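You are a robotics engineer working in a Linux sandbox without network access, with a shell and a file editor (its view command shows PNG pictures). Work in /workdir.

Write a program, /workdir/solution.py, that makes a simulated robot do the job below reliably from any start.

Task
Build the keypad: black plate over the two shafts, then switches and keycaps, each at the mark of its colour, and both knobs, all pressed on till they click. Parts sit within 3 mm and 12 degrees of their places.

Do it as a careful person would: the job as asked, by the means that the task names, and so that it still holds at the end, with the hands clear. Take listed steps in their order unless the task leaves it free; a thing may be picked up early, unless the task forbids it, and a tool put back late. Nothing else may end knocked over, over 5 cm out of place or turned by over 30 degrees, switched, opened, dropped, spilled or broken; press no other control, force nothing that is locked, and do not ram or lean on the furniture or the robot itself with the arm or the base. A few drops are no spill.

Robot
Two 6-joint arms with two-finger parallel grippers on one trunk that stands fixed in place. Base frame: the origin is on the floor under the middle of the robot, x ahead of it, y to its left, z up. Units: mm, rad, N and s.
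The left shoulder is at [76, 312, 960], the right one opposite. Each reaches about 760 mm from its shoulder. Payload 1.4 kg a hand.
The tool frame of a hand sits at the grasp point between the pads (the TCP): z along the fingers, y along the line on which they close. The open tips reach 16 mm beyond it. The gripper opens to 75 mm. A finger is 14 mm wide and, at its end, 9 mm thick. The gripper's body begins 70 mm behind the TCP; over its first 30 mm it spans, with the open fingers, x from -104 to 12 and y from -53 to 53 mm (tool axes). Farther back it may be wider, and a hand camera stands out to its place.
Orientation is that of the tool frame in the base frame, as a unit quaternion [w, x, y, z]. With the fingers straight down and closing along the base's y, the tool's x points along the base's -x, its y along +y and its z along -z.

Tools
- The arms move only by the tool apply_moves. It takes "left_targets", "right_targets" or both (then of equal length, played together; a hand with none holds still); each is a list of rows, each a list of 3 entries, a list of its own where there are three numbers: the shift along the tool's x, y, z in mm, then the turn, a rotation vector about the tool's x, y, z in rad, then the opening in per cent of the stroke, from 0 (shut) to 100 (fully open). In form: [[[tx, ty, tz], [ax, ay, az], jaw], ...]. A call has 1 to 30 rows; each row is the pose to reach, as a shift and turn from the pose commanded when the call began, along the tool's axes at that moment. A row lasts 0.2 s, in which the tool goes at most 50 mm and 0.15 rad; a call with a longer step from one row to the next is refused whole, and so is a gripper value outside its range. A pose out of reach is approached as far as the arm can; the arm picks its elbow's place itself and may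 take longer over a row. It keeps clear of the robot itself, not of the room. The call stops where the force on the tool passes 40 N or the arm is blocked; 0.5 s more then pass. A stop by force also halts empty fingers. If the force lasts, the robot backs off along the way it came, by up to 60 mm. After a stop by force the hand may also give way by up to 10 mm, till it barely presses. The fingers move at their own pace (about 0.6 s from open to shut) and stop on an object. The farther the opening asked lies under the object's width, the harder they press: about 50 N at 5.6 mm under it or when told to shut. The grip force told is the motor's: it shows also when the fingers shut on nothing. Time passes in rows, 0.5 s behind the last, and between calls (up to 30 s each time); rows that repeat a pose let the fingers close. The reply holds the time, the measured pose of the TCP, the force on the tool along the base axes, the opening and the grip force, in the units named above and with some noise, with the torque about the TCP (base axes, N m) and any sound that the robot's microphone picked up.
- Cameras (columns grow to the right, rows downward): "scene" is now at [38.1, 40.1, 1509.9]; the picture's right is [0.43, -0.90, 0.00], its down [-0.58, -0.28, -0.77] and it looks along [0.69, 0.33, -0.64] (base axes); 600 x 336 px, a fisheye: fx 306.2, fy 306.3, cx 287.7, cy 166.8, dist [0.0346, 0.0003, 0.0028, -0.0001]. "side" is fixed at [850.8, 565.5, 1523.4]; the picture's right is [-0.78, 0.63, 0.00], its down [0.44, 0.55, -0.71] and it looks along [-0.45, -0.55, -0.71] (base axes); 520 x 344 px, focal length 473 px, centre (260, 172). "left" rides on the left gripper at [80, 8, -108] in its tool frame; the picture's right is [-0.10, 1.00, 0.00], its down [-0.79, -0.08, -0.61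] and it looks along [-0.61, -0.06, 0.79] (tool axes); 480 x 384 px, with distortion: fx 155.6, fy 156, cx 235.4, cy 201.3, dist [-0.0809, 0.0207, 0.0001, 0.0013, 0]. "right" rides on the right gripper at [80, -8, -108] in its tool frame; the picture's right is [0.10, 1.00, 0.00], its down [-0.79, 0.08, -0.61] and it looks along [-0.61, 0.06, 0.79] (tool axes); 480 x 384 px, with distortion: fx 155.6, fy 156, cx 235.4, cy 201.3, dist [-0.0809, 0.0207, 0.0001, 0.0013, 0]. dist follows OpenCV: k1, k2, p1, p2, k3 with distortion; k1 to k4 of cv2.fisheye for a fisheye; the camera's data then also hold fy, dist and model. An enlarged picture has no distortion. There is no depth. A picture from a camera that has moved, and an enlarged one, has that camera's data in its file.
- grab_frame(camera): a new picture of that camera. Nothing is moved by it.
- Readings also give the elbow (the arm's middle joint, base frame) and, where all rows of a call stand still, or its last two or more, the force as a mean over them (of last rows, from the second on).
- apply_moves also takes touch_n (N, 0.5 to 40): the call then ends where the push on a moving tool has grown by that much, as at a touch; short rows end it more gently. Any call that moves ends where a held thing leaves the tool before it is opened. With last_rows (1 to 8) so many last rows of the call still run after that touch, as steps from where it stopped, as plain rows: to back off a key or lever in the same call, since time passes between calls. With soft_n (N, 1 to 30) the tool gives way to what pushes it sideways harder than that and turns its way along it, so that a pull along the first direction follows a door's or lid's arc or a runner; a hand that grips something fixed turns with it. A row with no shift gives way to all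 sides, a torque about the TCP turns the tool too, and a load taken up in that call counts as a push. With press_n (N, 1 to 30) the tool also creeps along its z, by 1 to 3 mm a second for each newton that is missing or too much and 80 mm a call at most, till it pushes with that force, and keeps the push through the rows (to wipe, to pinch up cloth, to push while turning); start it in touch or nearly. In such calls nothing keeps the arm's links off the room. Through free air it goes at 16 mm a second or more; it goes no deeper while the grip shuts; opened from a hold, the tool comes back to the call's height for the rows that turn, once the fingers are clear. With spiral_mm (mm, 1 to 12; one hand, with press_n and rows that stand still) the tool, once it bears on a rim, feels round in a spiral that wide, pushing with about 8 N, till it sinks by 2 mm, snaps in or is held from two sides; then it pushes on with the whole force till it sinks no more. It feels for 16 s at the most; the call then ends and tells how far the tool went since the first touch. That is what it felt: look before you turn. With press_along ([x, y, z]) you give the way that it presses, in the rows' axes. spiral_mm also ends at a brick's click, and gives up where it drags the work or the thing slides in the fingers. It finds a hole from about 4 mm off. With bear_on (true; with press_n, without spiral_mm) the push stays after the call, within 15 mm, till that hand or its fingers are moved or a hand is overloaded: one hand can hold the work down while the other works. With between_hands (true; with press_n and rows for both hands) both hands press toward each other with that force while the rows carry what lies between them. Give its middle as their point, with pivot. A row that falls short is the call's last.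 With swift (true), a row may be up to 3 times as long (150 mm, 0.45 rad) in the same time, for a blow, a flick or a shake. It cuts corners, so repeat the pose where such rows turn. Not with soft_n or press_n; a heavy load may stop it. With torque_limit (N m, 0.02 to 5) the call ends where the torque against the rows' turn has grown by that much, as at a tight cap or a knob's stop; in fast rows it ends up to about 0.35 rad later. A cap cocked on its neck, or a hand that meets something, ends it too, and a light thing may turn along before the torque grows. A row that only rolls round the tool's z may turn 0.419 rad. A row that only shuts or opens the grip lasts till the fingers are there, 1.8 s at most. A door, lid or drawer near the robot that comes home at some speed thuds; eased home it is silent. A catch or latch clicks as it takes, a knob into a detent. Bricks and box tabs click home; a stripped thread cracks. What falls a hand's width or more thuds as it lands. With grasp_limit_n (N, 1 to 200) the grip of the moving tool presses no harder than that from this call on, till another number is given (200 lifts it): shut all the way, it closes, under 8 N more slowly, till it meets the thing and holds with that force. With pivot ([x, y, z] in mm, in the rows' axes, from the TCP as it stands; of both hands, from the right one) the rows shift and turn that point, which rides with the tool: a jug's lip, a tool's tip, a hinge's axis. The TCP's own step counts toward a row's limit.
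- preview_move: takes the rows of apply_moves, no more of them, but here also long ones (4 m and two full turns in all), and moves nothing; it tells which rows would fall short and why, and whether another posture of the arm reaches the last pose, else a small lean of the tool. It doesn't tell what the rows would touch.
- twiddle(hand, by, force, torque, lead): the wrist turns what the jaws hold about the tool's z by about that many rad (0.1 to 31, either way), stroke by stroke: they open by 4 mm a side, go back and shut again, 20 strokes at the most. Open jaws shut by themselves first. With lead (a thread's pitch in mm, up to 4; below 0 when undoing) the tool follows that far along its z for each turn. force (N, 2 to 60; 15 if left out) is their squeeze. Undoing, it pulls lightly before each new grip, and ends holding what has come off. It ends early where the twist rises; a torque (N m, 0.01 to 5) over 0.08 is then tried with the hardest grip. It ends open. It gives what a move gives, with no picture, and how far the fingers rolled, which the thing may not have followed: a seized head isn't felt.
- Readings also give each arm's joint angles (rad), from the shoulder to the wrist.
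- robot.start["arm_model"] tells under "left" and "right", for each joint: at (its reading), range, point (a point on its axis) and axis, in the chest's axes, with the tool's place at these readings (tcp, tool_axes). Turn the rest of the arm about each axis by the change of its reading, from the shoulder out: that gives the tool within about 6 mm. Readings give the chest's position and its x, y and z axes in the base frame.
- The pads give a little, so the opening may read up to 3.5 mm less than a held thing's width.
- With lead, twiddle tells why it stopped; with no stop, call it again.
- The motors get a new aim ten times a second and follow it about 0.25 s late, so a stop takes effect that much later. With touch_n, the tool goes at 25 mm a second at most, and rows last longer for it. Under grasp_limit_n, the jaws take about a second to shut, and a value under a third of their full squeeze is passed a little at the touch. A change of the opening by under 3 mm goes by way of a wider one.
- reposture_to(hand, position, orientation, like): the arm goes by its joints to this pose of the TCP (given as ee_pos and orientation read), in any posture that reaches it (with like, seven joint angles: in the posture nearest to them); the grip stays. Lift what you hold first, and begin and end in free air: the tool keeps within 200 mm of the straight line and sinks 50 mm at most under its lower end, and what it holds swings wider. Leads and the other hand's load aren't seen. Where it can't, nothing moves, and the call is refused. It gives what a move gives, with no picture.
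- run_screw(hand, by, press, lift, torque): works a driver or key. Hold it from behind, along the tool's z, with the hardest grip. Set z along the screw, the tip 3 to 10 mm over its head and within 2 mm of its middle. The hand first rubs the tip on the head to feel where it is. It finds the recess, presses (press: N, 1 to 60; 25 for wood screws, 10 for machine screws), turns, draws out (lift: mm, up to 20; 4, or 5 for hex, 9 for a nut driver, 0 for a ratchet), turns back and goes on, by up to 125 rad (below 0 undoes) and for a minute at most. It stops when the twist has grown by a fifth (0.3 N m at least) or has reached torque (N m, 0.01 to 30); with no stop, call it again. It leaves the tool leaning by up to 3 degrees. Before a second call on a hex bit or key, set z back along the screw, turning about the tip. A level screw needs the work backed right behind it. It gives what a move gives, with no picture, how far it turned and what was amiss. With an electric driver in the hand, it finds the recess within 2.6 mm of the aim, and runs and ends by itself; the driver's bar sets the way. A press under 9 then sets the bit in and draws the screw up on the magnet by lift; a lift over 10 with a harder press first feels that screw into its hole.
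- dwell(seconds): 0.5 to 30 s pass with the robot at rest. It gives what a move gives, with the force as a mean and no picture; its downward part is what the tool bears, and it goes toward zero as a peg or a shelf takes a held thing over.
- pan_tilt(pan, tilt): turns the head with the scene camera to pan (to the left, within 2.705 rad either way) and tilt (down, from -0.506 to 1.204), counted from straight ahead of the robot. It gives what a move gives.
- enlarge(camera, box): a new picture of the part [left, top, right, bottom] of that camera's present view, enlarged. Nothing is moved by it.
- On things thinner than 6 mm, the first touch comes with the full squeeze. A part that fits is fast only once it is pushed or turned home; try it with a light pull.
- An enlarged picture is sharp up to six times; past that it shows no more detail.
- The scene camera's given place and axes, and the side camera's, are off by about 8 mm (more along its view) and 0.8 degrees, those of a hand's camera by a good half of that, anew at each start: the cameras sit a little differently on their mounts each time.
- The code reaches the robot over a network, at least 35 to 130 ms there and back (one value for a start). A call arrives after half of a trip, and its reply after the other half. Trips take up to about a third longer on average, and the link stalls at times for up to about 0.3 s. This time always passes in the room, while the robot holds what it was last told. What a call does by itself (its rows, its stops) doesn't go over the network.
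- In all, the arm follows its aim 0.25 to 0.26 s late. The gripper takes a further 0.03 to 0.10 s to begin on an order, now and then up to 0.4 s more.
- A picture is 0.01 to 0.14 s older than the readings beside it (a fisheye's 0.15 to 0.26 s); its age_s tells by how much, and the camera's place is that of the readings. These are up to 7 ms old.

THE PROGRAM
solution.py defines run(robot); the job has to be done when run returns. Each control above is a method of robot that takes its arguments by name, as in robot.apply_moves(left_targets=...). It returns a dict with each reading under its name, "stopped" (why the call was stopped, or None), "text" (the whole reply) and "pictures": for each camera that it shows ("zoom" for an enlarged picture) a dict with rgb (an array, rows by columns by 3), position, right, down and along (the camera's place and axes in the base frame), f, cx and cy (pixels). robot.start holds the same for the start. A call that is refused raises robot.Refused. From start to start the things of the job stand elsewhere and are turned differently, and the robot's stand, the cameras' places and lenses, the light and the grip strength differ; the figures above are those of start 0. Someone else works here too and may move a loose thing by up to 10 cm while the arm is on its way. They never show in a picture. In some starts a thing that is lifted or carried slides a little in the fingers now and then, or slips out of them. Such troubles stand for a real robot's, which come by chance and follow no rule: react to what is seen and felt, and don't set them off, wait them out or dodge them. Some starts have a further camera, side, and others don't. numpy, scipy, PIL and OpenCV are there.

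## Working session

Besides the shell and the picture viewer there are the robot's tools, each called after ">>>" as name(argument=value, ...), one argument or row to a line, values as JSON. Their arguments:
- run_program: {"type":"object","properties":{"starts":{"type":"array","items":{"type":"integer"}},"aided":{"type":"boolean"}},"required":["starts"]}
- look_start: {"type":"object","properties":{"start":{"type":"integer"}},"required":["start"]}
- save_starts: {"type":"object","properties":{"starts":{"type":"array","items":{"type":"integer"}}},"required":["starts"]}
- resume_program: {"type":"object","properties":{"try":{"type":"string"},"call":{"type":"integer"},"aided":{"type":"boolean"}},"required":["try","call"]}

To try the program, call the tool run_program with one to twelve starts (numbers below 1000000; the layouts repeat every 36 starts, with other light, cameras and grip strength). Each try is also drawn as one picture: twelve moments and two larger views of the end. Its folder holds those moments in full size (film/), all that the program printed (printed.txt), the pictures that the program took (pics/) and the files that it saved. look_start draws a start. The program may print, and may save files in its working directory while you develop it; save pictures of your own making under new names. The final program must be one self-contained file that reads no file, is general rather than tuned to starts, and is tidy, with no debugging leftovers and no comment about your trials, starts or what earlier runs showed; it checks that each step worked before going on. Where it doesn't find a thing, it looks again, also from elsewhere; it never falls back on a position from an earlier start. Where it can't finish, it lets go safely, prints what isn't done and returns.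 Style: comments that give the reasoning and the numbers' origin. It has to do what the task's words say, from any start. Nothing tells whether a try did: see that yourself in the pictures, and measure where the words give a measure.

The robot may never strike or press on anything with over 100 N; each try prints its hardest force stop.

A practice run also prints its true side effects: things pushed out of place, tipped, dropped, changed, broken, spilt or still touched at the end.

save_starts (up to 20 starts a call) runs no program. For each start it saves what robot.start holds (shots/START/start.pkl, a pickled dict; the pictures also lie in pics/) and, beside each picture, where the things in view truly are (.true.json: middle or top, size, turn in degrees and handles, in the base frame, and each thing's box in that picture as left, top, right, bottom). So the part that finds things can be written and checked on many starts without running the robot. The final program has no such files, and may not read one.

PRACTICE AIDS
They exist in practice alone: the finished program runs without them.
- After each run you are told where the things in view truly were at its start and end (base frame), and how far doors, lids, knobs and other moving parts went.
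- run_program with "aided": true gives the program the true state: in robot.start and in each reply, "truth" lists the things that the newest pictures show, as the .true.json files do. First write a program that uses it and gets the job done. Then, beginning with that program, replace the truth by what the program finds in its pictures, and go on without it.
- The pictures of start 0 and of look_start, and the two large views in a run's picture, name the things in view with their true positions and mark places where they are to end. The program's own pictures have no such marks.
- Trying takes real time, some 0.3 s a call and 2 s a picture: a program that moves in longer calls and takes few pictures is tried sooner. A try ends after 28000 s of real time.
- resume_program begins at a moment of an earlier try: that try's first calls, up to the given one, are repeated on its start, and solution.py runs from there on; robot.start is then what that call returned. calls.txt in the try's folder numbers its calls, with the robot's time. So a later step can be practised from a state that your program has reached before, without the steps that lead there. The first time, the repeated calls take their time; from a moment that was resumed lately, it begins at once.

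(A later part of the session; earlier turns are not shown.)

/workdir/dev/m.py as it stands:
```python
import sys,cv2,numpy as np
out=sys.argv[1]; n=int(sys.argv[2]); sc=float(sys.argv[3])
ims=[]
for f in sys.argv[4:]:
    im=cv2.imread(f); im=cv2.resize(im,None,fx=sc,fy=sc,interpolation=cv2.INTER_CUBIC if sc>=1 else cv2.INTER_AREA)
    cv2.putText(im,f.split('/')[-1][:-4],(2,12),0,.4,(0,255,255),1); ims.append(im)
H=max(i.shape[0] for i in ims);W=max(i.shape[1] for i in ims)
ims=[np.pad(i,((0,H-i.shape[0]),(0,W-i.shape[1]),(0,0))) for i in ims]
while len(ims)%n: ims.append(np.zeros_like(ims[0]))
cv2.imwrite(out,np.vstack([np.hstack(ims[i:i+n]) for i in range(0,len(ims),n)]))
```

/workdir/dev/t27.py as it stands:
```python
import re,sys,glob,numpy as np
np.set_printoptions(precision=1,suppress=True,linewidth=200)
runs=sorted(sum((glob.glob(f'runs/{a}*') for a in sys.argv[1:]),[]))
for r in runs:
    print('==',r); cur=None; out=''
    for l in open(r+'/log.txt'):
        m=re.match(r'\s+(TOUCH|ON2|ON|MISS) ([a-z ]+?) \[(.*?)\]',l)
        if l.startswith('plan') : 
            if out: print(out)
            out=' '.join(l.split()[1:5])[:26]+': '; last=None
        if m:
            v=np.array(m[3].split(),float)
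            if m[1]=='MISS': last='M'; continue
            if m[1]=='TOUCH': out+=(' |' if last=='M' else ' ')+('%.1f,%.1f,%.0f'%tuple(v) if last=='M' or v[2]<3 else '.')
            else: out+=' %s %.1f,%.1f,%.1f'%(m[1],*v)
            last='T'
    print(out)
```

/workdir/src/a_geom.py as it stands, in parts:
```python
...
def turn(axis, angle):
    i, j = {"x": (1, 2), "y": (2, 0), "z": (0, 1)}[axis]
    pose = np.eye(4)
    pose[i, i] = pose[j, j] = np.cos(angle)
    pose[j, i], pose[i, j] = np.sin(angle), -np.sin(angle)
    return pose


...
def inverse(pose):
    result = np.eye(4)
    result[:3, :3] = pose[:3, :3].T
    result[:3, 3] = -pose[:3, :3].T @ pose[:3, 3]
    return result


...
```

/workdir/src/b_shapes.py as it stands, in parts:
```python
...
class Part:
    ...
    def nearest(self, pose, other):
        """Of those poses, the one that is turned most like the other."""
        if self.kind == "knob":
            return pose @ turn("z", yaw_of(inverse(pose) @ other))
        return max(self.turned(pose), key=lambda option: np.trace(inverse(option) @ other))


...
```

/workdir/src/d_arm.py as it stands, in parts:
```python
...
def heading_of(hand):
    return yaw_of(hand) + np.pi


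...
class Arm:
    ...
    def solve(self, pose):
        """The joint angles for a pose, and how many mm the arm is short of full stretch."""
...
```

```bash
cd /workdir && grep -n "^cal\|^case lost\|SETBACK" runs/023_start24/log.txt | cut -c1-170; n=$(grep -n "^case lost" runs/023_start24/log.txt | head -1 | cut -d: -f1); sed -n "$((n-22)),$((n+6))p" runs/023_start24/log.txt | sed 's/  */ /g' | cut -c1-150; ls runs/023_start24/fit_32[3-6].jpg
```

```text
9:cal [-0.05  0.53  0.28  1.24  1.94 -0.6 ] [579.51  41.83 778.21] -86.11 [-0.07  0.08 -0.01] 0.12 0.05
13:cal [-0.06  0.66  0.4   1.25  1.93 -0.63] [578.66  42.07 776.36] -85.95 [-0.06  0.08 -0.01] 0.38 0.22
17:cal [-0.05  0.62  0.37  0.88  1.78 -0.73] [579.92  40.78 777.49] -85.96 [-0.26  0.46 -0.  ] 0.67 0.29
20:cal [-0.06  0.59  0.36  0.99  1.88 -0.63] [579.99  41.54 777.4 ] -86.01 [-0.22  0.37 -0.05] 0.89 0.32
24:cal [-0.07  0.6   0.37  0.99  1.9  -0.72] [580.03  41.68 777.29] -85.88 [-0.23  0.38 -0.06] 0.96 0.33
27:cal [-0.05  0.65  0.39  0.99  1.83 -0.58] [579.63  41.41 776.73] -86.01 [-0.24  0.36 -0.03] 1.19 0.36
95:case lost [568.78  46.86 762.1 ] [ -0.33   1.59 -86.06]
96:case lost [580.8   42.47 776.27] [  0.09  -0.47 -86.04]
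198:SETBACK the yellow switch was lost from sight
545:case lost [576.28  43.87 757.64] [ -0.6    2.41 -86.17]
546:case lost [587.34  40.47 777.17] [ -0.13  -0.16 -86.17]
599:case lost None
600:case lost [586.25  39.04 776.62] [ -0.05  -0.12 -86.31]
648:case lost [587.74  40.36 776.77] [ -0.04  -0.26 -86.15]
649:case lost [587.75  40.31 776.79] [ -0.05  -0.26 -86.14]
718:SETBACK the green keycap does not go on
818:case lost [569.57  35.94 768.93] [ -3.19   2.4  -83.62]
819:case lost [569.6   36.34 769.72] [ -1.4    1.48 -83.34]
821:cal [ 0.62 -0.42  0.07 -2.46 -1.84  2.72] [590.66  39.09 780.87] -86.2 [ 0.2  -0.4   0.03] 1.0 0.31
826:cal [ 0.92  0.07  0.13 -2.66 -2.09  3.05] [592.08  40.49 777.73] -86.56 [ 0.13 -0.58  0.04] 1.8 0.35
831:cal [ 1.01  0.01  0.17 -2.96 -2.71  2.97] [594.43  40.   778.18] -86.41 [-0.43 -0.33  0.07] 1.77 0.33
835:cal [ 0.95  0.07  0.18 -3.01 -2.48  2.81] [593.83  40.   777.97] -86.39 [-0.24 -0.38  0.1 ] 1.84 0.46
839:cal [ 0.89  0.17  0.22 -3.07 -2.37  2.72] [593.76  40.03 777.  ] -86.34 [-0.18 -0.34  0.09] 1.87 0.65
842:cal [ 0.93  0.23  0.29 -3.13 -2.46  2.83] [593.82  40.   776.03] -86.37 [-0.22 -0.31  0.08] 1.81 0.66
961:case lost [579.75  44.02 774.92] [  0.18  -0.03 -86.29]
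962:case lost [579.89  43.91 775.31] [  0.25  -0.24 -86.29]
1038:case lost [592.64  42.34 777.06] [ -0.22   0.15 -86.16]
1039:case lost None
1067:case lost [579.31  39.16 775.26] [ -0.29  -0.29 -86.73]
1068:case lost [579.18  39.22 775.57] [ -0.16  -0.22 -86.71]
1093:case lost None
1094:case lost None
1096:case lost None
1097:SETBACK the case is not where it was
1104:case lost None
1105:case lost None
1107:case lost None
1108:SETBACK the case is not where it was
1115:case lost None
1116:case lost None
1118:case lost None
1119:SETBACK the case is not where it was
1126:case lost None
1127:case lost None
1129:case lost None
1130:SETBACK the case is not where it was
1137:case lost None
1138:case lost None
1140:case lost None
1141:SETBACK the case is not where it was
 MISS plate [ 0.43 7.41 10.63] [ 1.25 -0.55 0.23]
 call left 3 at [577.01 43.19 821.43] F [-1.4 0.7 -0.8] 34.4 t=92.5 miss [ 0.73 -0.58 1.13] [-0.33 -0.23 0.15]
case [578.57 39.96 776.25] [ -0.1 -0.31 -86.19] 0.99 20 
 MISS plate [-0.02 5.39 6.95] [-0.04 -0.04 0.04]
 call left 3 at [574.08 43.87 814.14] F [-6.9 3. -1. ] 34.4 t=94.0 miss [-1.41 0.61 -1.98] [ 0.63 0.35 -0.2 ]
case [578.57 39.81 776.06] [ -0.05 -0.32 -86.22] 0.96 21 
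 MISS plate [-0.99 1.56 0.54] [-0.65 0.24 -0.15]
 call left 13 at [575.23 43.18 796.87] F [ 7. -2.5 3.1] 34.4 t=97.8 miss [ 8.32 -4.45 16.64] [-1.83 -1.25 0.83]
case [577.97 40.1 775.57] [ -0.16 -0.2 -86.23] 0.96 22 
 TOUCH plate [ 0.21 -0.45 -0.59] [0.19 0.01 0.1 ]
 call left 4 at [574.84 42.59 797.19] F [-2.1 1.7 1.2] 34.4 t=99.7 miss [ 0.21 -0.53 1.99] [ 0.15 0.07 -0.14]
 call left 4 at [577.4 41.47 799.2 ] F [0.1 0.5 0.7] 39.7 t=101.4 
 call left 5 at [575.98 42.39 825.48] F [-0.8 0.6 -1.6] 39.7 t=103.0 miss [-1.27 0.86 -8.82] [ 0.66 0.32 -0.4 ]
case [579.5 40.1 776.81] [ -0.21 -0.15 -86.19] 0.98 23 
part plate [579.8 40.04 777.53] [ 0.36 -0.33 -86.19] moved [0.08 0.29 0.72] [ 0.49 0.24 -0. ] 0.91 24 
 CHECK plate [0.08 0.29 0.72] [ 0.49 0.24 -0. ] 0.91 False
 call left 4 at [579.46 39.01 825.65] F [-9.3 3.2 -1.1] 0.0 t=104.6 {'left hand out of reach, approached as far as the arm can': "row 2 (row 2: the ar
 call left 10 at [573.92 42.93 817.04] F [-6.4 1.5 0.8] 0.0 t=105.9 {'left hand out of reach, approached as far as the arm can': "row 3 (row 3: the ar
 call left 30 at [574.15 44.13 813.93] F [-0.2 -0.7 -0.1] 0.0 t=107.1 {'left hand out of reach, approached as far as the arm can': "row 2 (row 2: the 
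 call left 2 at [574.15 44.13 813.93] F [ 0. -0.4 0.2] 0.0 t=108.1 miss [-0.03 0.01 1. ] [ 0. 0. -0.]
 call left 5 at [545.96 61.27 823.44] F [ 8.4 -2.9 1.4] 0.0 t=109.7 miss [ 0.53 -1.13 0.77] [-0.38 -0. -0.27]
case [575.05 45.67 782.15] [ 0.31 0.62 -85.94] 0.24 25 
case lost [568.78 46.86 762.1 ] [ -0.33 1.59 -86.06]
case lost [580.8 42.47 776.27] [ 0.09 -0.47 -86.04]
case [580.71 42.48 776.13] [ 0.01 -0.23 -86.08] 0.99 26 
part plate [580.94 42.79 776.93] [ 0.24 -0.15 -86.05] moved [-0.29 0.25 0.8 ] [0.1 0.2 0.03] 0.93 27 
 CHECK plate [-0.29 0.25 0.8 ] [0.1 0.2 0.03] 0.93 False
plan red switch left 27.7 0.75 seat 0.39 [-42. 0. -2.5] [ 0. 0. 90.] -3.98 0.0
 call left 3 at [537.72 65.96 845.55] F [-4.6 1.3 -2.1] 0.0 t=114.4 miss [-0.55 0.78 -6.23] [ 0.39 0.06 -0.3 ]
runs/023_start24/fit_323.jpg
runs/023_start24/fit_324.jpg
runs/023_start24/fit_325.jpg
runs/023_start24/fit_326.jpg
```

```bash
cd /workdir && python3 dev/t27.py 023_start24 | cut -c1-330; grep -n "out of reach" runs/023_start24/log.txt | sed 's/  */ /g' | cut -c1-260 | head -8; grep -c "out of reach" runs/023*/log.txt; sed -n 1078,1097p runs/023_start24/log.txt | sed 's/  */ /g' | cut -c1-150
```

```text
== runs/023_start24
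plate left 28.48 2.78:  |0.2,-0.5,-1
red switch left 27.7:  ON 0.2,0.3,-0.5
yellow switch left 27.66: 
yellow switch left 27.67:  |1.7,-0.1,-0 ON2 2.0,-0.3,-0.6 ON2 2.1,-0.2,-0.7
green switch left 27.79:  ON 0.5,-0.1,-0.4
blue switch left 32.94:  ON 0.4,-0.1,-0.5
red keycap left 28.0:  |1.4,0.1,1 ON2 0.9,-0.1,-0.4
yellow keycap left 28.52:  |0.8,0.0,1 ON2 1.1,-0.1,0.7 ON2 0.9,0.7,-0.4
green keycap left 42.22:  |-0.7,-3.1,3 . . .
green keycap left -30.0:  |-1.4,0.6,3 . . . |-0.8,1.2,2 ON2 -0.1,1.4,0.8
blue keycap right 32.94: 
blue keycap right 37.94:  |0.2,0.4,2 ON2 -0.2,0.1,0.3
relay knob right 28.13: 
knob left 28.0 0.76:  |2.4,2.8,11 . ON -0.2,0.0,-0.1
knob right 38.06 5.38:  ON -0.5,0.4,0.2
89: call left 4 at [579.46 39.01 825.65] F [-9.3 3.2 -1.1] 0.0 t=104.6 {'left hand out of reach, approached as far as the arm can': "row 2 (row 2: the arm can't take that pose from this posture; short by 3.0 mm and 0.035 rad)"} miss [-0.24 -6.6 19.91] [-6.67 -
90: call left 10 at [573.92 42.93 817.04] F [-6.4 1.5 0.8] 0.0 t=105.9 {'left hand out of reach, approached as far as the arm can': "row 3 (row 3: the arm can't take that pose from this posture; short by 4.0 mm and 0.017 rad)"} miss [-5.71 -2.67 16.02] [-4.48 
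91: call left 30 at [574.15 44.13 813.93] F [-0.2 -0.7 -0.1] 0.0 t=107.1 {'left hand out of reach, approached as far as the arm can': "row 2 (row 2: the arm can't take that pose from this posture; short by 4.0 mm and 0.017 rad)"} miss [ 31.26 -81.48 23.66] [-3
540: call left 4 at [585.33 34.31 827.85] F [-8.4 2.4 0.3] 17.0 t=495.6 {'left hand out of reach, approached as far as the arm can': "row 1 (row 1: the arm can't take that pose from this posture; short by 3.0 mm and 0.0 rad)"} miss [-4.27 2.37 9.15] [-0.55 -0.
543: call left 4 at [573.5 38.41 800.07] F [-0.9 -0.2 0.1] 17.0 t=497.2 {'left hand out of reach, approached as far as the arm can': "row 2 (row 2: the arm can't take that pose from this posture; short by 3.0 mm and 0.017 rad)"} miss [-13.67 5.54 -19.46] [ 2.1
549: call left 3 at [581.14 34.47 813.63] F [-0.9 0.2 -0.1] 17.0 t=501.2 {'left hand out of reach, approached as far as the arm can': "row 2 (row 2: the arm can't take that pose from this posture; short by 5.0 mm and 0.0 rad)"} miss [-6.17 2.42 -0.55] [ 0.68 -
552: call left 4 at [585.4 33.62 819.69] F [ 0.7 -0.9 -1.7] 17.0 t=503.0 {'left hand out of reach, approached as far as the arm can': "row 3 (row 3: the arm can't take that pose from this posture; short by 5.0 mm and 0.0 rad)"} miss [-1.67 1.3 -0.06] [-0.32 -0
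555: call left 3 at [585.55 32.82 822.78] F [-0.8 1.1 0.2] 17.0 t=504.5 {'left hand out of reach, approached as far as the arm can': "row 2 (row 2: the arm can't take that pose from this posture; short by 4.0 mm and 0.0 rad)"} miss [-5.72 2.24 0.16] [-0.15 0.2
runs/023_start0/log.txt:3
runs/023_start2/log.txt:0
runs/023_start24/log.txt:58
runs/023_start6/log.txt:2
case [579.31 39.22 775.42] [ -0.27 -0.28 -86.72] 1.0 318 
part blue keycap [581.95 -2.96 788.45] [ 1.43 0.06 -86.66] moved [ 0.34 0.23 -1.74] [0.9 1.29 0.05] 0.92 319 
 CHECK blue keycap [ 0.34 0.23 -1.74] [0.9 1.29 0.05] 0.92 False
case [579.32 39.26 775.41] [ -0.27 -0.29 -86.72] 1.0 320 
part knob [574.9 115.09 780.75] [ 0.01 -0.04 -86.72] moved [ 0.08 -0.08 0.82] [0.03 0.34 0. ] 0.72 321 
 CHECK knob [ 0.08 -0.08 0.82] [0.03 0.34 0. ] 0.72 False
case [579.32 39.28 775.39] [ -0.27 -0.29 -86.72] 1.0 322 
part knob [583.67 -37.27 777.7 ] [ 0.18 0.72 -86.71] moved [ 0.68 -0.04 -3.18] [-0.32 0.95 0.01] 0.31 323 
 CHECK knob [ 0.68 -0.04 -3.18] [-0.32 0.95 0.01] 0.31 False
 call left 11 at [ 508.39 87.03 1049.32] F [-1.8 -1.2 -1.7] 74.7 t=1062.4 miss [ 2.06 -2.24 -6.47] [-0.57 -0.38 -0.73]
 call left 26 at [ 140.55 589.73 1049.21] F [0.7 1.1 0.6] 74.7 t=1068.5 miss [ 3.73 2.97 -0.04] [1.07 0.29 0.23]
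map 324
 call right 27 at [ 487.74 -85.89 1048.02] F [-0.7 -0.9 -0.4] 75.3 t=1079.9 miss [-1.05 -2.15 0.78] [-0.15 0.16 0.31]
 call right 11 at [576.96 -38.1 842.72] F [-6.7 -2.8 -1.3] 75.3 t=1082.7 miss [-2.05 0.04 0.54] [-0.1 0.51 0.3 ]
case [575.68 27.44 788.56] [ -0.77 -3.63 -88.58] 0.33 325 
case lost None
case lost None
case [575.74 27.54 788.59] [ -0.83 -3.61 -88.58] 0.33 326 
case lost None
SETBACK the case is not where it was
```

```bash
cd /workdir && cat dev/rp.py; cd runs/023_start24 && python3 ../../dev/m.py /tmp/a.png 3 0.9 fit_025.jpg fit_323.jpg fit_325.jpg
```

```text
exec(open('/workdir/dev/lib.py').read())
def L(f):
    o=[];f=open(f,'rb')
    while 1:
        try:o.append(pickle.load(f))
        except EOFError:return o
def mk(m): return globals()[m[0]](*m[1])
def replay(run,pred):
    for d in L(f'/workdir/runs/{run}/views.pkl'):
        if pred(d):
            d['view']=View(dict(rgb=cv2.imdecode(d['jpg'],1)[...,::-1].copy(),f=d['f'],cx=d['cx'],cy=d['cy']),d['pose'])
            d['S']=mk(d['shape']); d['O']=[(mk(m),T) for m,T in d['others']]; d['run']=run
            d['open']=[m[1][0] for m,T in d['others'] if m[0]=='finger_shape'][0]; d['hand']=d['others'][0][1]
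            yield d
def pv(T):
    v=to_vector(T); return f"{v[3:]} {v[:3]/DEG}"
```

View /tmp/a.png

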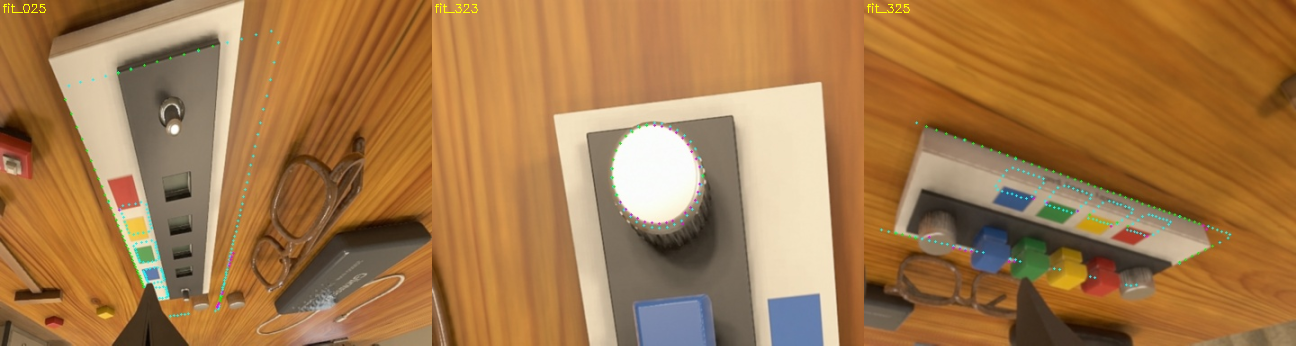

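```bash
cd /workdir && cat > dev/t28.py <<'EOF'
import re,sys,glob,numpy as np
np.set_printoptions(precision=2,suppress=True,linewidth=200)
for r in sorted(sum((glob.glob(f'runs/{a}*') for a in sys.argv[1:]),[])):
    try: T=open(r+'/texts.txt').read().split('clock: ')
    except: continue
    last=None
    for t in T:
        m=re.search(r'(left|right) hand out of reach.*',t)
        if m:
            j=np.array(eval(re.search(m[1]+r'_joint angles: (.*)',t)[1]))
            if last is None or abs(j-last).max()>0.1:
                print(r[5:],t.split()[0],m[1],j[[0,1,3,4,5,6]],re.search(r'\((.*)',m[0])[1][7:][-52:])
            last=j
EOF
python3 dev/t28.py 018 019 02 | cut -c1-170 | head -60
```

```text
018_start34 480.7 left [0.56 0.4  2.32 0.47 1.35 0.86] eet the robot's body; short by 5.0 mm and 0.017 rad)
018_start34 597.0 left [-0.02  0.54  0.78  1.46  1.33 -1.38]  is at the shoulder); short by 9.0 mm and 0.035 rad)
018_start34 601.2 left [-0.65  0.36  1.05  1.5   1.45 -0.76]  is at the shoulder); short by 8.0 mm and 0.052 rad)
018_start34 642.0 left [-0.76  0.35  1.05  1.51  1.46 -0.47]  is at the shoulder); short by 9.0 mm and 0.035 rad)
018_start5 81.9 right [ 0.53  1.27  0.34  1.24  1.51 -0.2 ] pose from this posture; short by 4.0 mm and 0.0 rad)
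018_start6 491.9 right [-0.17  0.41  0.94  1.48  1.77  0.94] is at the shoulder); short by 11.0 mm and 0.017 rad)
018_start6 494.4 right [-0.78  0.28  1.14  1.5   1.7   0.46] is at the shoulder); short by 33.0 mm and 0.035 rad)
018_start7 839.7 right [ 0.74  1.37  0.28  0.98  1.36 -0.37] the arm is stretched; short by 4.0 mm and 0.0 rad)
019_start34 443.9 left [0.55 0.41 2.31 0.48 1.33 0.86]  meet the robot's body; short by 4.0 mm and 0.0 rad)
019_start6 600.6 left [-0.47  0.42  0.96  1.51  1.44 -0.52]  is at the shoulder); short by 34.0 mm and 0.14 rad)
019_start6 1196.9 left [-0.98  0.29  1.14  1.52  1.64  0.29] is at the shoulder); short by 10.0 mm and 0.017 rad)
021_start0 92.2 left [ 0.33  1.29  0.35  1.29  1.36 -1.18] se from this posture; short by 7.0 mm and 0.052 rad)
021_start2 70.4 left [-0.65 -0.17  2.41  0.95  1.81  0.88] meet the robot's body; short by 20.0 mm and 0.0 rad)
021_start2 103.9 left [-0.36 -0.26  2.5   1.06  1.64 -1.95] meet the robot's body; short by 20.0 mm and 0.0 rad)
021_start2 135.6 left [-0.67 -0.17  2.41  0.95  1.81  0.87] meet the robot's body; short by 22.0 mm and 0.0 rad)
021_start2 168.6 left [-0.36 -0.26  2.5   1.06  1.64 -1.96] meet the robot's body; short by 21.0 mm and 0.0 rad)
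021_start2 201.0 left [-0.36 -0.33  2.53  0.91  2.1   1.14] meet the robot's body; short by 19.0 mm and 0.0 rad)
021_start2 244.8 left [-0.66 -0.17  2.41  0.95  1.81  0.89] meet the robot's body; short by 20.0 mm and 0.0 rad)
021_start2 270.9 left [-0.93  0.19  2.18  1.14  1.51  0.63] meet the robot's body; short by 22.0 mm and 0.0 rad)
021_start2 303.5 left [-0.36 -0.26  2.51  1.05  1.64 -1.95] meet the robot's body; short by 19.0 mm and 0.0 rad)
021_start2 336.1 left [-0.36 -0.33  2.53  0.9   2.1   1.13] meet the robot's body; short by 19.0 mm and 0.0 rad)
021_start2 362.3 left [-0.66 -0.17  2.4   0.96  1.8   0.89] meet the robot's body; short by 19.0 mm and 0.0 rad)
021_start34 709.1 left [-1.08  0.28  1.16  1.51  1.55 -0.23]  is at the shoulder); short by 8.0 mm and 0.035 rad)
021_start34 805.0 left [-0.89  0.33  1.09  1.51  1.56 -0.35] is at the shoulder); short by 21.0 mm and 0.105 rad)
023_start0 99.5 left [ 0.33  1.25  0.42  1.24  1.37 -1.18] se from this posture; short by 6.0 mm and 0.052 rad)
023_start24 104.6 left [ 0.42  1.26  0.43  1.1   1.14 -1.1 ] se from this posture; short by 3.0 mm and 0.035 rad)
023_start24 495.6 left [ 0.34  1.31  0.38  1.06  0.87 -1.06] pose from this posture; short by 3.0 mm and 0.0 rad)
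023_start24 497.2 left [ 0.34  1.42  0.25  1.16  0.87 -1.06] se from this posture; short by 3.0 mm and 0.017 rad)
023_start6 499.2 right [-0.9   0.27  1.12  1.5   1.67  0.38] is at the shoulder); short by 10.0 mm and 0.017 rad)
028_start0 990.7 left [0.21 1.13 0.86 0.99 1.23 2.02] 1 is at the shoulder); short by 3.0 mm and 0.07 rad)
028_start0 1012.5 left [0.21 1.43 0.26 1.36 1.23 1.94] ose from this posture; short by 2.0 mm and 0.07 rad)
```

```bash
cd /workdir && cat dev/t19.py; cat dev/lib.py
```

```text
exec(open('/workdir/dev/lib.py').read())
import sys,time; sys.path.insert(0,'dev'); from kin import truth
msgs=[]
def log(*a,**k): msgs.append(a)
def pv(T): return 'lean%.0f'%(np.arcsin(T[2,1])/DEG)
class Rb: pass
Arm.allowed=lambda *a:True
for s in map(int,sys.argv[1:]) if sys.argv[1:] else range(36):
    rb=Rb(); rb.start=pickle.load(open(f'shots/{s}/start.pkl','rb')); arms=[Arm(rb,'left'),Arm(rb,'right')]
    T=truth(s); c=[t for t in T if t['name']=='keypad case'][0]
    b=Bench(upright([*c['centre'][:2],780],c['yaw']*DEG)@shift(0,7),COLOURS); used=[]
    for p in b.parts:
        t=[t for t in T if all(w in t['name'].split() for w in p.name.split()) and t['name']!='plate rest' and t not in used and (p.kind!='switch' or 'plate' not in t['name'])][0]; used.append(t)
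        p.pose=upright([*t['centre'][:2],t['foot_top_z'][0]],t['yaw']*DEG)
    b.rest=b.plate.pose; b.ground=np.array([b.case[:2,3],*[p.pose[:2,3] for p in b.parts]],np.float32)
    o='%2d '%s; t0=time.time()
    for p in b.parts:
        o+=' '+p.kind[:2]+':'
        try:
            for k in range(3):
                pl=Planner(b,arms,p,[]); arm,hand,seat=pl.plan(); m=msgs[-1]
                o+='%s%d'%(arm.hand[0].upper(),round(tilt_of(hand)/DEG))
                if seat is not None:
                    if p.kind=='plate': o+='[%s %.0f %.1f]'%(m[7].strip(),m[8],m[9])
                    o+=('|' if abs(np.sin(yaw_of(seat)))>.7 and p.kind!='knob' else '')+('(%.0f)'%m[4] if m[4]>2.5 else ''); break
                held=inverse(hand)@p.pose; p.pose=pl.lay_down(arm,held)[1]@held; o+=('(%.0f)'%m[4] if m[4]>3 else '')+'>'
        except Setback as e: o+='FAIL'
        p.home=p.placed=True
    print(o,'%.0fs'%(time.time()-t0),flush=True)
import glob,json,pickle,os
for _f in sorted(glob.glob('/workdir/src/[a-y]_*.py')): exec(compile(open(_f).read(),_f,'exec'))
np.set_printoptions(precision=2,suppress=True,linewidth=160)
def load(f):
    d=json.load(open(f[:-4]+'.json')); d={k:(np.array(v) if isinstance(v,list) else v) for k,v in d.items()}
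    d['rgb']=cv2.imread(f)[...,::-1].copy(); return d
def campose(p):
    T=shift(*p['position']); T[:3,:3]=Rotation.from_matrix(np.array([p['right'],p['down'],p['along']]).T).as_matrix(); return T
def draw(view,shape,pose,others=(),crop=None,sc=3,txt=''):
    im=cv2.resize(view.rgb.clip(0,255).astype(np.uint8)[...,::-1],None,fx=sc,fy=sc,interpolation=cv2.INTER_CUBIC); im=(255*(im/255)**.75).astype(np.uint8)
    P,N,S,D=find_edges(shape,pose,view,others,.7)
    W=carry(pose,P); m=((W-view.eye)*N).sum(1)
    for w,n,mm,d in zip(W,N,m,D):
        u=(view.pixels(w)+.5)*sc; cv2.circle(im,tuple(u.astype(int).tolist()),1,(255,255,0),-1)
        if d>.3: u=(view.pixels(w-n*mm)+.5)*sc; cv2.circle(im,tuple(u.astype(int).tolist()),1,(255,0,255) if abs(mm)>.3 else (0,255,0),-1)
    if crop:
        c=(view.pixels(carry(pose,shape.corners.mean(0)))*sc).astype(int); im=np.pad(im,((crop,crop),(crop,crop),(0,0))); c=np.clip(c,0,np.array(im.shape[1::-1])-2*crop); im=im[c[1]:c[1]+2*crop,c[0]:c[0]+2*crop].copy()
    cv2.putText(im,txt,(2,12),0,.45,(255,255,255),1)
    return im
def mont(ims,n,f='/workdir/dev/a.png'):
    H=max(i.shape[0] for i in ims);W=max(i.shape[1] for i in ims)
    ims=[np.pad(i,((0,H-i.shape[0]),(0,W-i.shape[1]),(0,0))) for i in ims]
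    while len(ims)%n: ims.append(np.zeros_like(ims[0]))
    cv2.imwrite(f,np.vstack([np.hstack(ims[i:i+n]) for i in range(0,len(ims),n)]))
def fit_shapes(make,x0,steps,prior,iters=6,reach=.7,verbose=True):
    """make(x)-> list of (shape,pose,view,others); Gauss-Newton with edge planes held fixed"""
    x=np.array(x0,float); steps=np.array(steps,float); prior=np.array(prior,float)
    for it in range(iters):
        items=make(x); data=[]
        for sh,T,v,o in items:
            ch,_=outline(sh,T,v,o); P,N,S,D=find_edges(sh,T,v,o,reach); data.append((ch,N,S,D,len(sh.edges[0])))
        def res(x):
            out=[]
            for (sh,T,v,o),(ch,N,S,D,n) in zip(make(x),data):
                if len(sh.edges[0])!=n: return None
                out.append(((carry(T,sh.edges[0][ch])-v.eye)*N).sum(1))
            return np.concatenate(out)
        r=res(x); D=np.concatenate([d[3] for d in data]); J=[]
        for k in range(len(x)):
            for sg in(1,-1):
                y=x.copy(); y[k]+=sg*steps[k]; rr=res(y)
                if rr is not None: J.append((rr-r)/(sg*steps[k])); break
            else: J.append(0*r)
        J=np.array(J).T; w=D/(1+(r/.15)**2)/.2**2
        H=J.T*w@J+np.diag(1/prior**2)
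        x=x+np.linalg.solve(H,-J.T@(w*r)-(x-x0)/prior**2)
        if verbose: print(it,np.sqrt(np.average(r**2,weights=w)).round(3),np.mean(D*(abs(r)<.25)).round(2))
    return x,np.sqrt(np.diag(np.linalg.inv(H)))
```

```bash
cd /workdir && python3 - <<'EOF'
s=open('dev/t19.py').read()
s=s.replace("""                if seat is not None:
""","""                sl=arm.solve(hand)[1]; o+='s%.0f'%sl if sl<17 else ''
                if seat is not None:
                    sl=arm.solve(b.case@seat@inverse(p.nearest(p.pose,turn('z',heading_of(hand))))@hand)[1]; o+='S%.0f'%sl if sl<17 else ''
""")
open('dev/t19.py','w').write(s)
EOF
(python3 dev/t19.py $(seq 0 2 35) > /tmp/pa.txt &  python3 dev/t19.py $(seq 1 2 35) > /tmp/pb.txt; wait); sort -n /tmp/pa.txt /tmp/pb.txt | sed 's/lean-\?0 0 0.0//; s/\[\]//; s/ [0-9]*s$//' | grep "[sS][0-9]" | cut -c1-260
```

```text
 0  pl:L0[lean-10 -0 0.0] sw:L22| sw:L22| sw:L28| sw:L28| ke:L28|(3) ke:L22|(5) ke:R15>L28|(6) ke:L28s11|(7) kn:R38>L22 kn:L28S16
 1  pl:R15[lean0 -2 0.0] sw:L22| sw:L28| sw:L22| sw:L28s13|(3) ke:R15 ke:R15 ke:R15 ke:R15 kn:R22 kn:R15
10  pl:R15[lean0 -2 0.0] sw:L42>R15| sw:L54s17>R15 sw:L28| sw:L28| ke:R15 ke:R15 ke:R15 ke:R22 kn:R15 kn:R28
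11  pl:R15[lean0 -2 0.0] sw:L33S17|(4) sw:R22 sw:L28>R15 sw:L28S10|(3) ke:R22 ke:R15 ke:R-20>R15 ke:R15 kn:R22 kn:R15
19  pl:R22[lean0 -3 0.0] sw:L33|(3) sw:L54s15(4)>R22 sw:L28| sw:L28| ke:R28 ke:R22 ke:R22 ke:R15 kn:R33S14(4) kn:R15
20  pl:L22[lean0 -3 0.0] sw:L22| sw:L22 sw:L28 sw:L28S16 ke:L0 ke:L22 ke:L28 ke:L28S14 kn:R15>L15 kn:R22
23  pl:R15[lean0 -2 0.0] sw:R22| sw:L54s16(3)>R15 sw:L15| sw:L15| ke:R15 ke:R15 ke:R15 ke:R22 kn:R15 kn:R28
24  pl:L28[lean10 -4 0.0](3) sw:L28| sw:L28| sw:L33|(4) sw:L38|(6) ke:L28|(3) ke:L28|(7) ke:R15>L-30S12(8) ke:R33S15|(9) kn:R28>L22 kn:R38(5)
25  pl:L22[lean0 -3 0.0] sw:L15| sw:L22 sw:L22 sw:L28 ke:L15 ke:L22 ke:L28s6(3) ke:R22>L28 kn:R42>L15 kn:R28
27  pl:L28[lean0 -4 0.0] sw:L15| sw:L28 sw:L28 sw:L28| ke:L22 ke:L28 ke:L28S17 ke:L33S16(4) kn:R22>L15 kn:R28
28  pl:R15[lean0 -2 0.0] sw:R28| sw:R46s14>R15 sw:R15 sw:L15>R15 ke:R22 ke:R15 ke:R15 ke:R15 kn:R22 kn:R15
29  pl:R15[lean0 -2 0.0] sw:R22| sw:R28s14 sw:R28s10 sw:R15 ke:R15 ke:R15 ke:R-10(3) ke:R15 kn:R15 kn:R0(3)
32  pl:R15[lean0 -2 0.0] sw:L28| sw:R28s15 sw:L38>R15 sw:L28S16|(3) ke:R15 ke:R15 ke:R15 ke:R22 kn:R15 kn:R28
```

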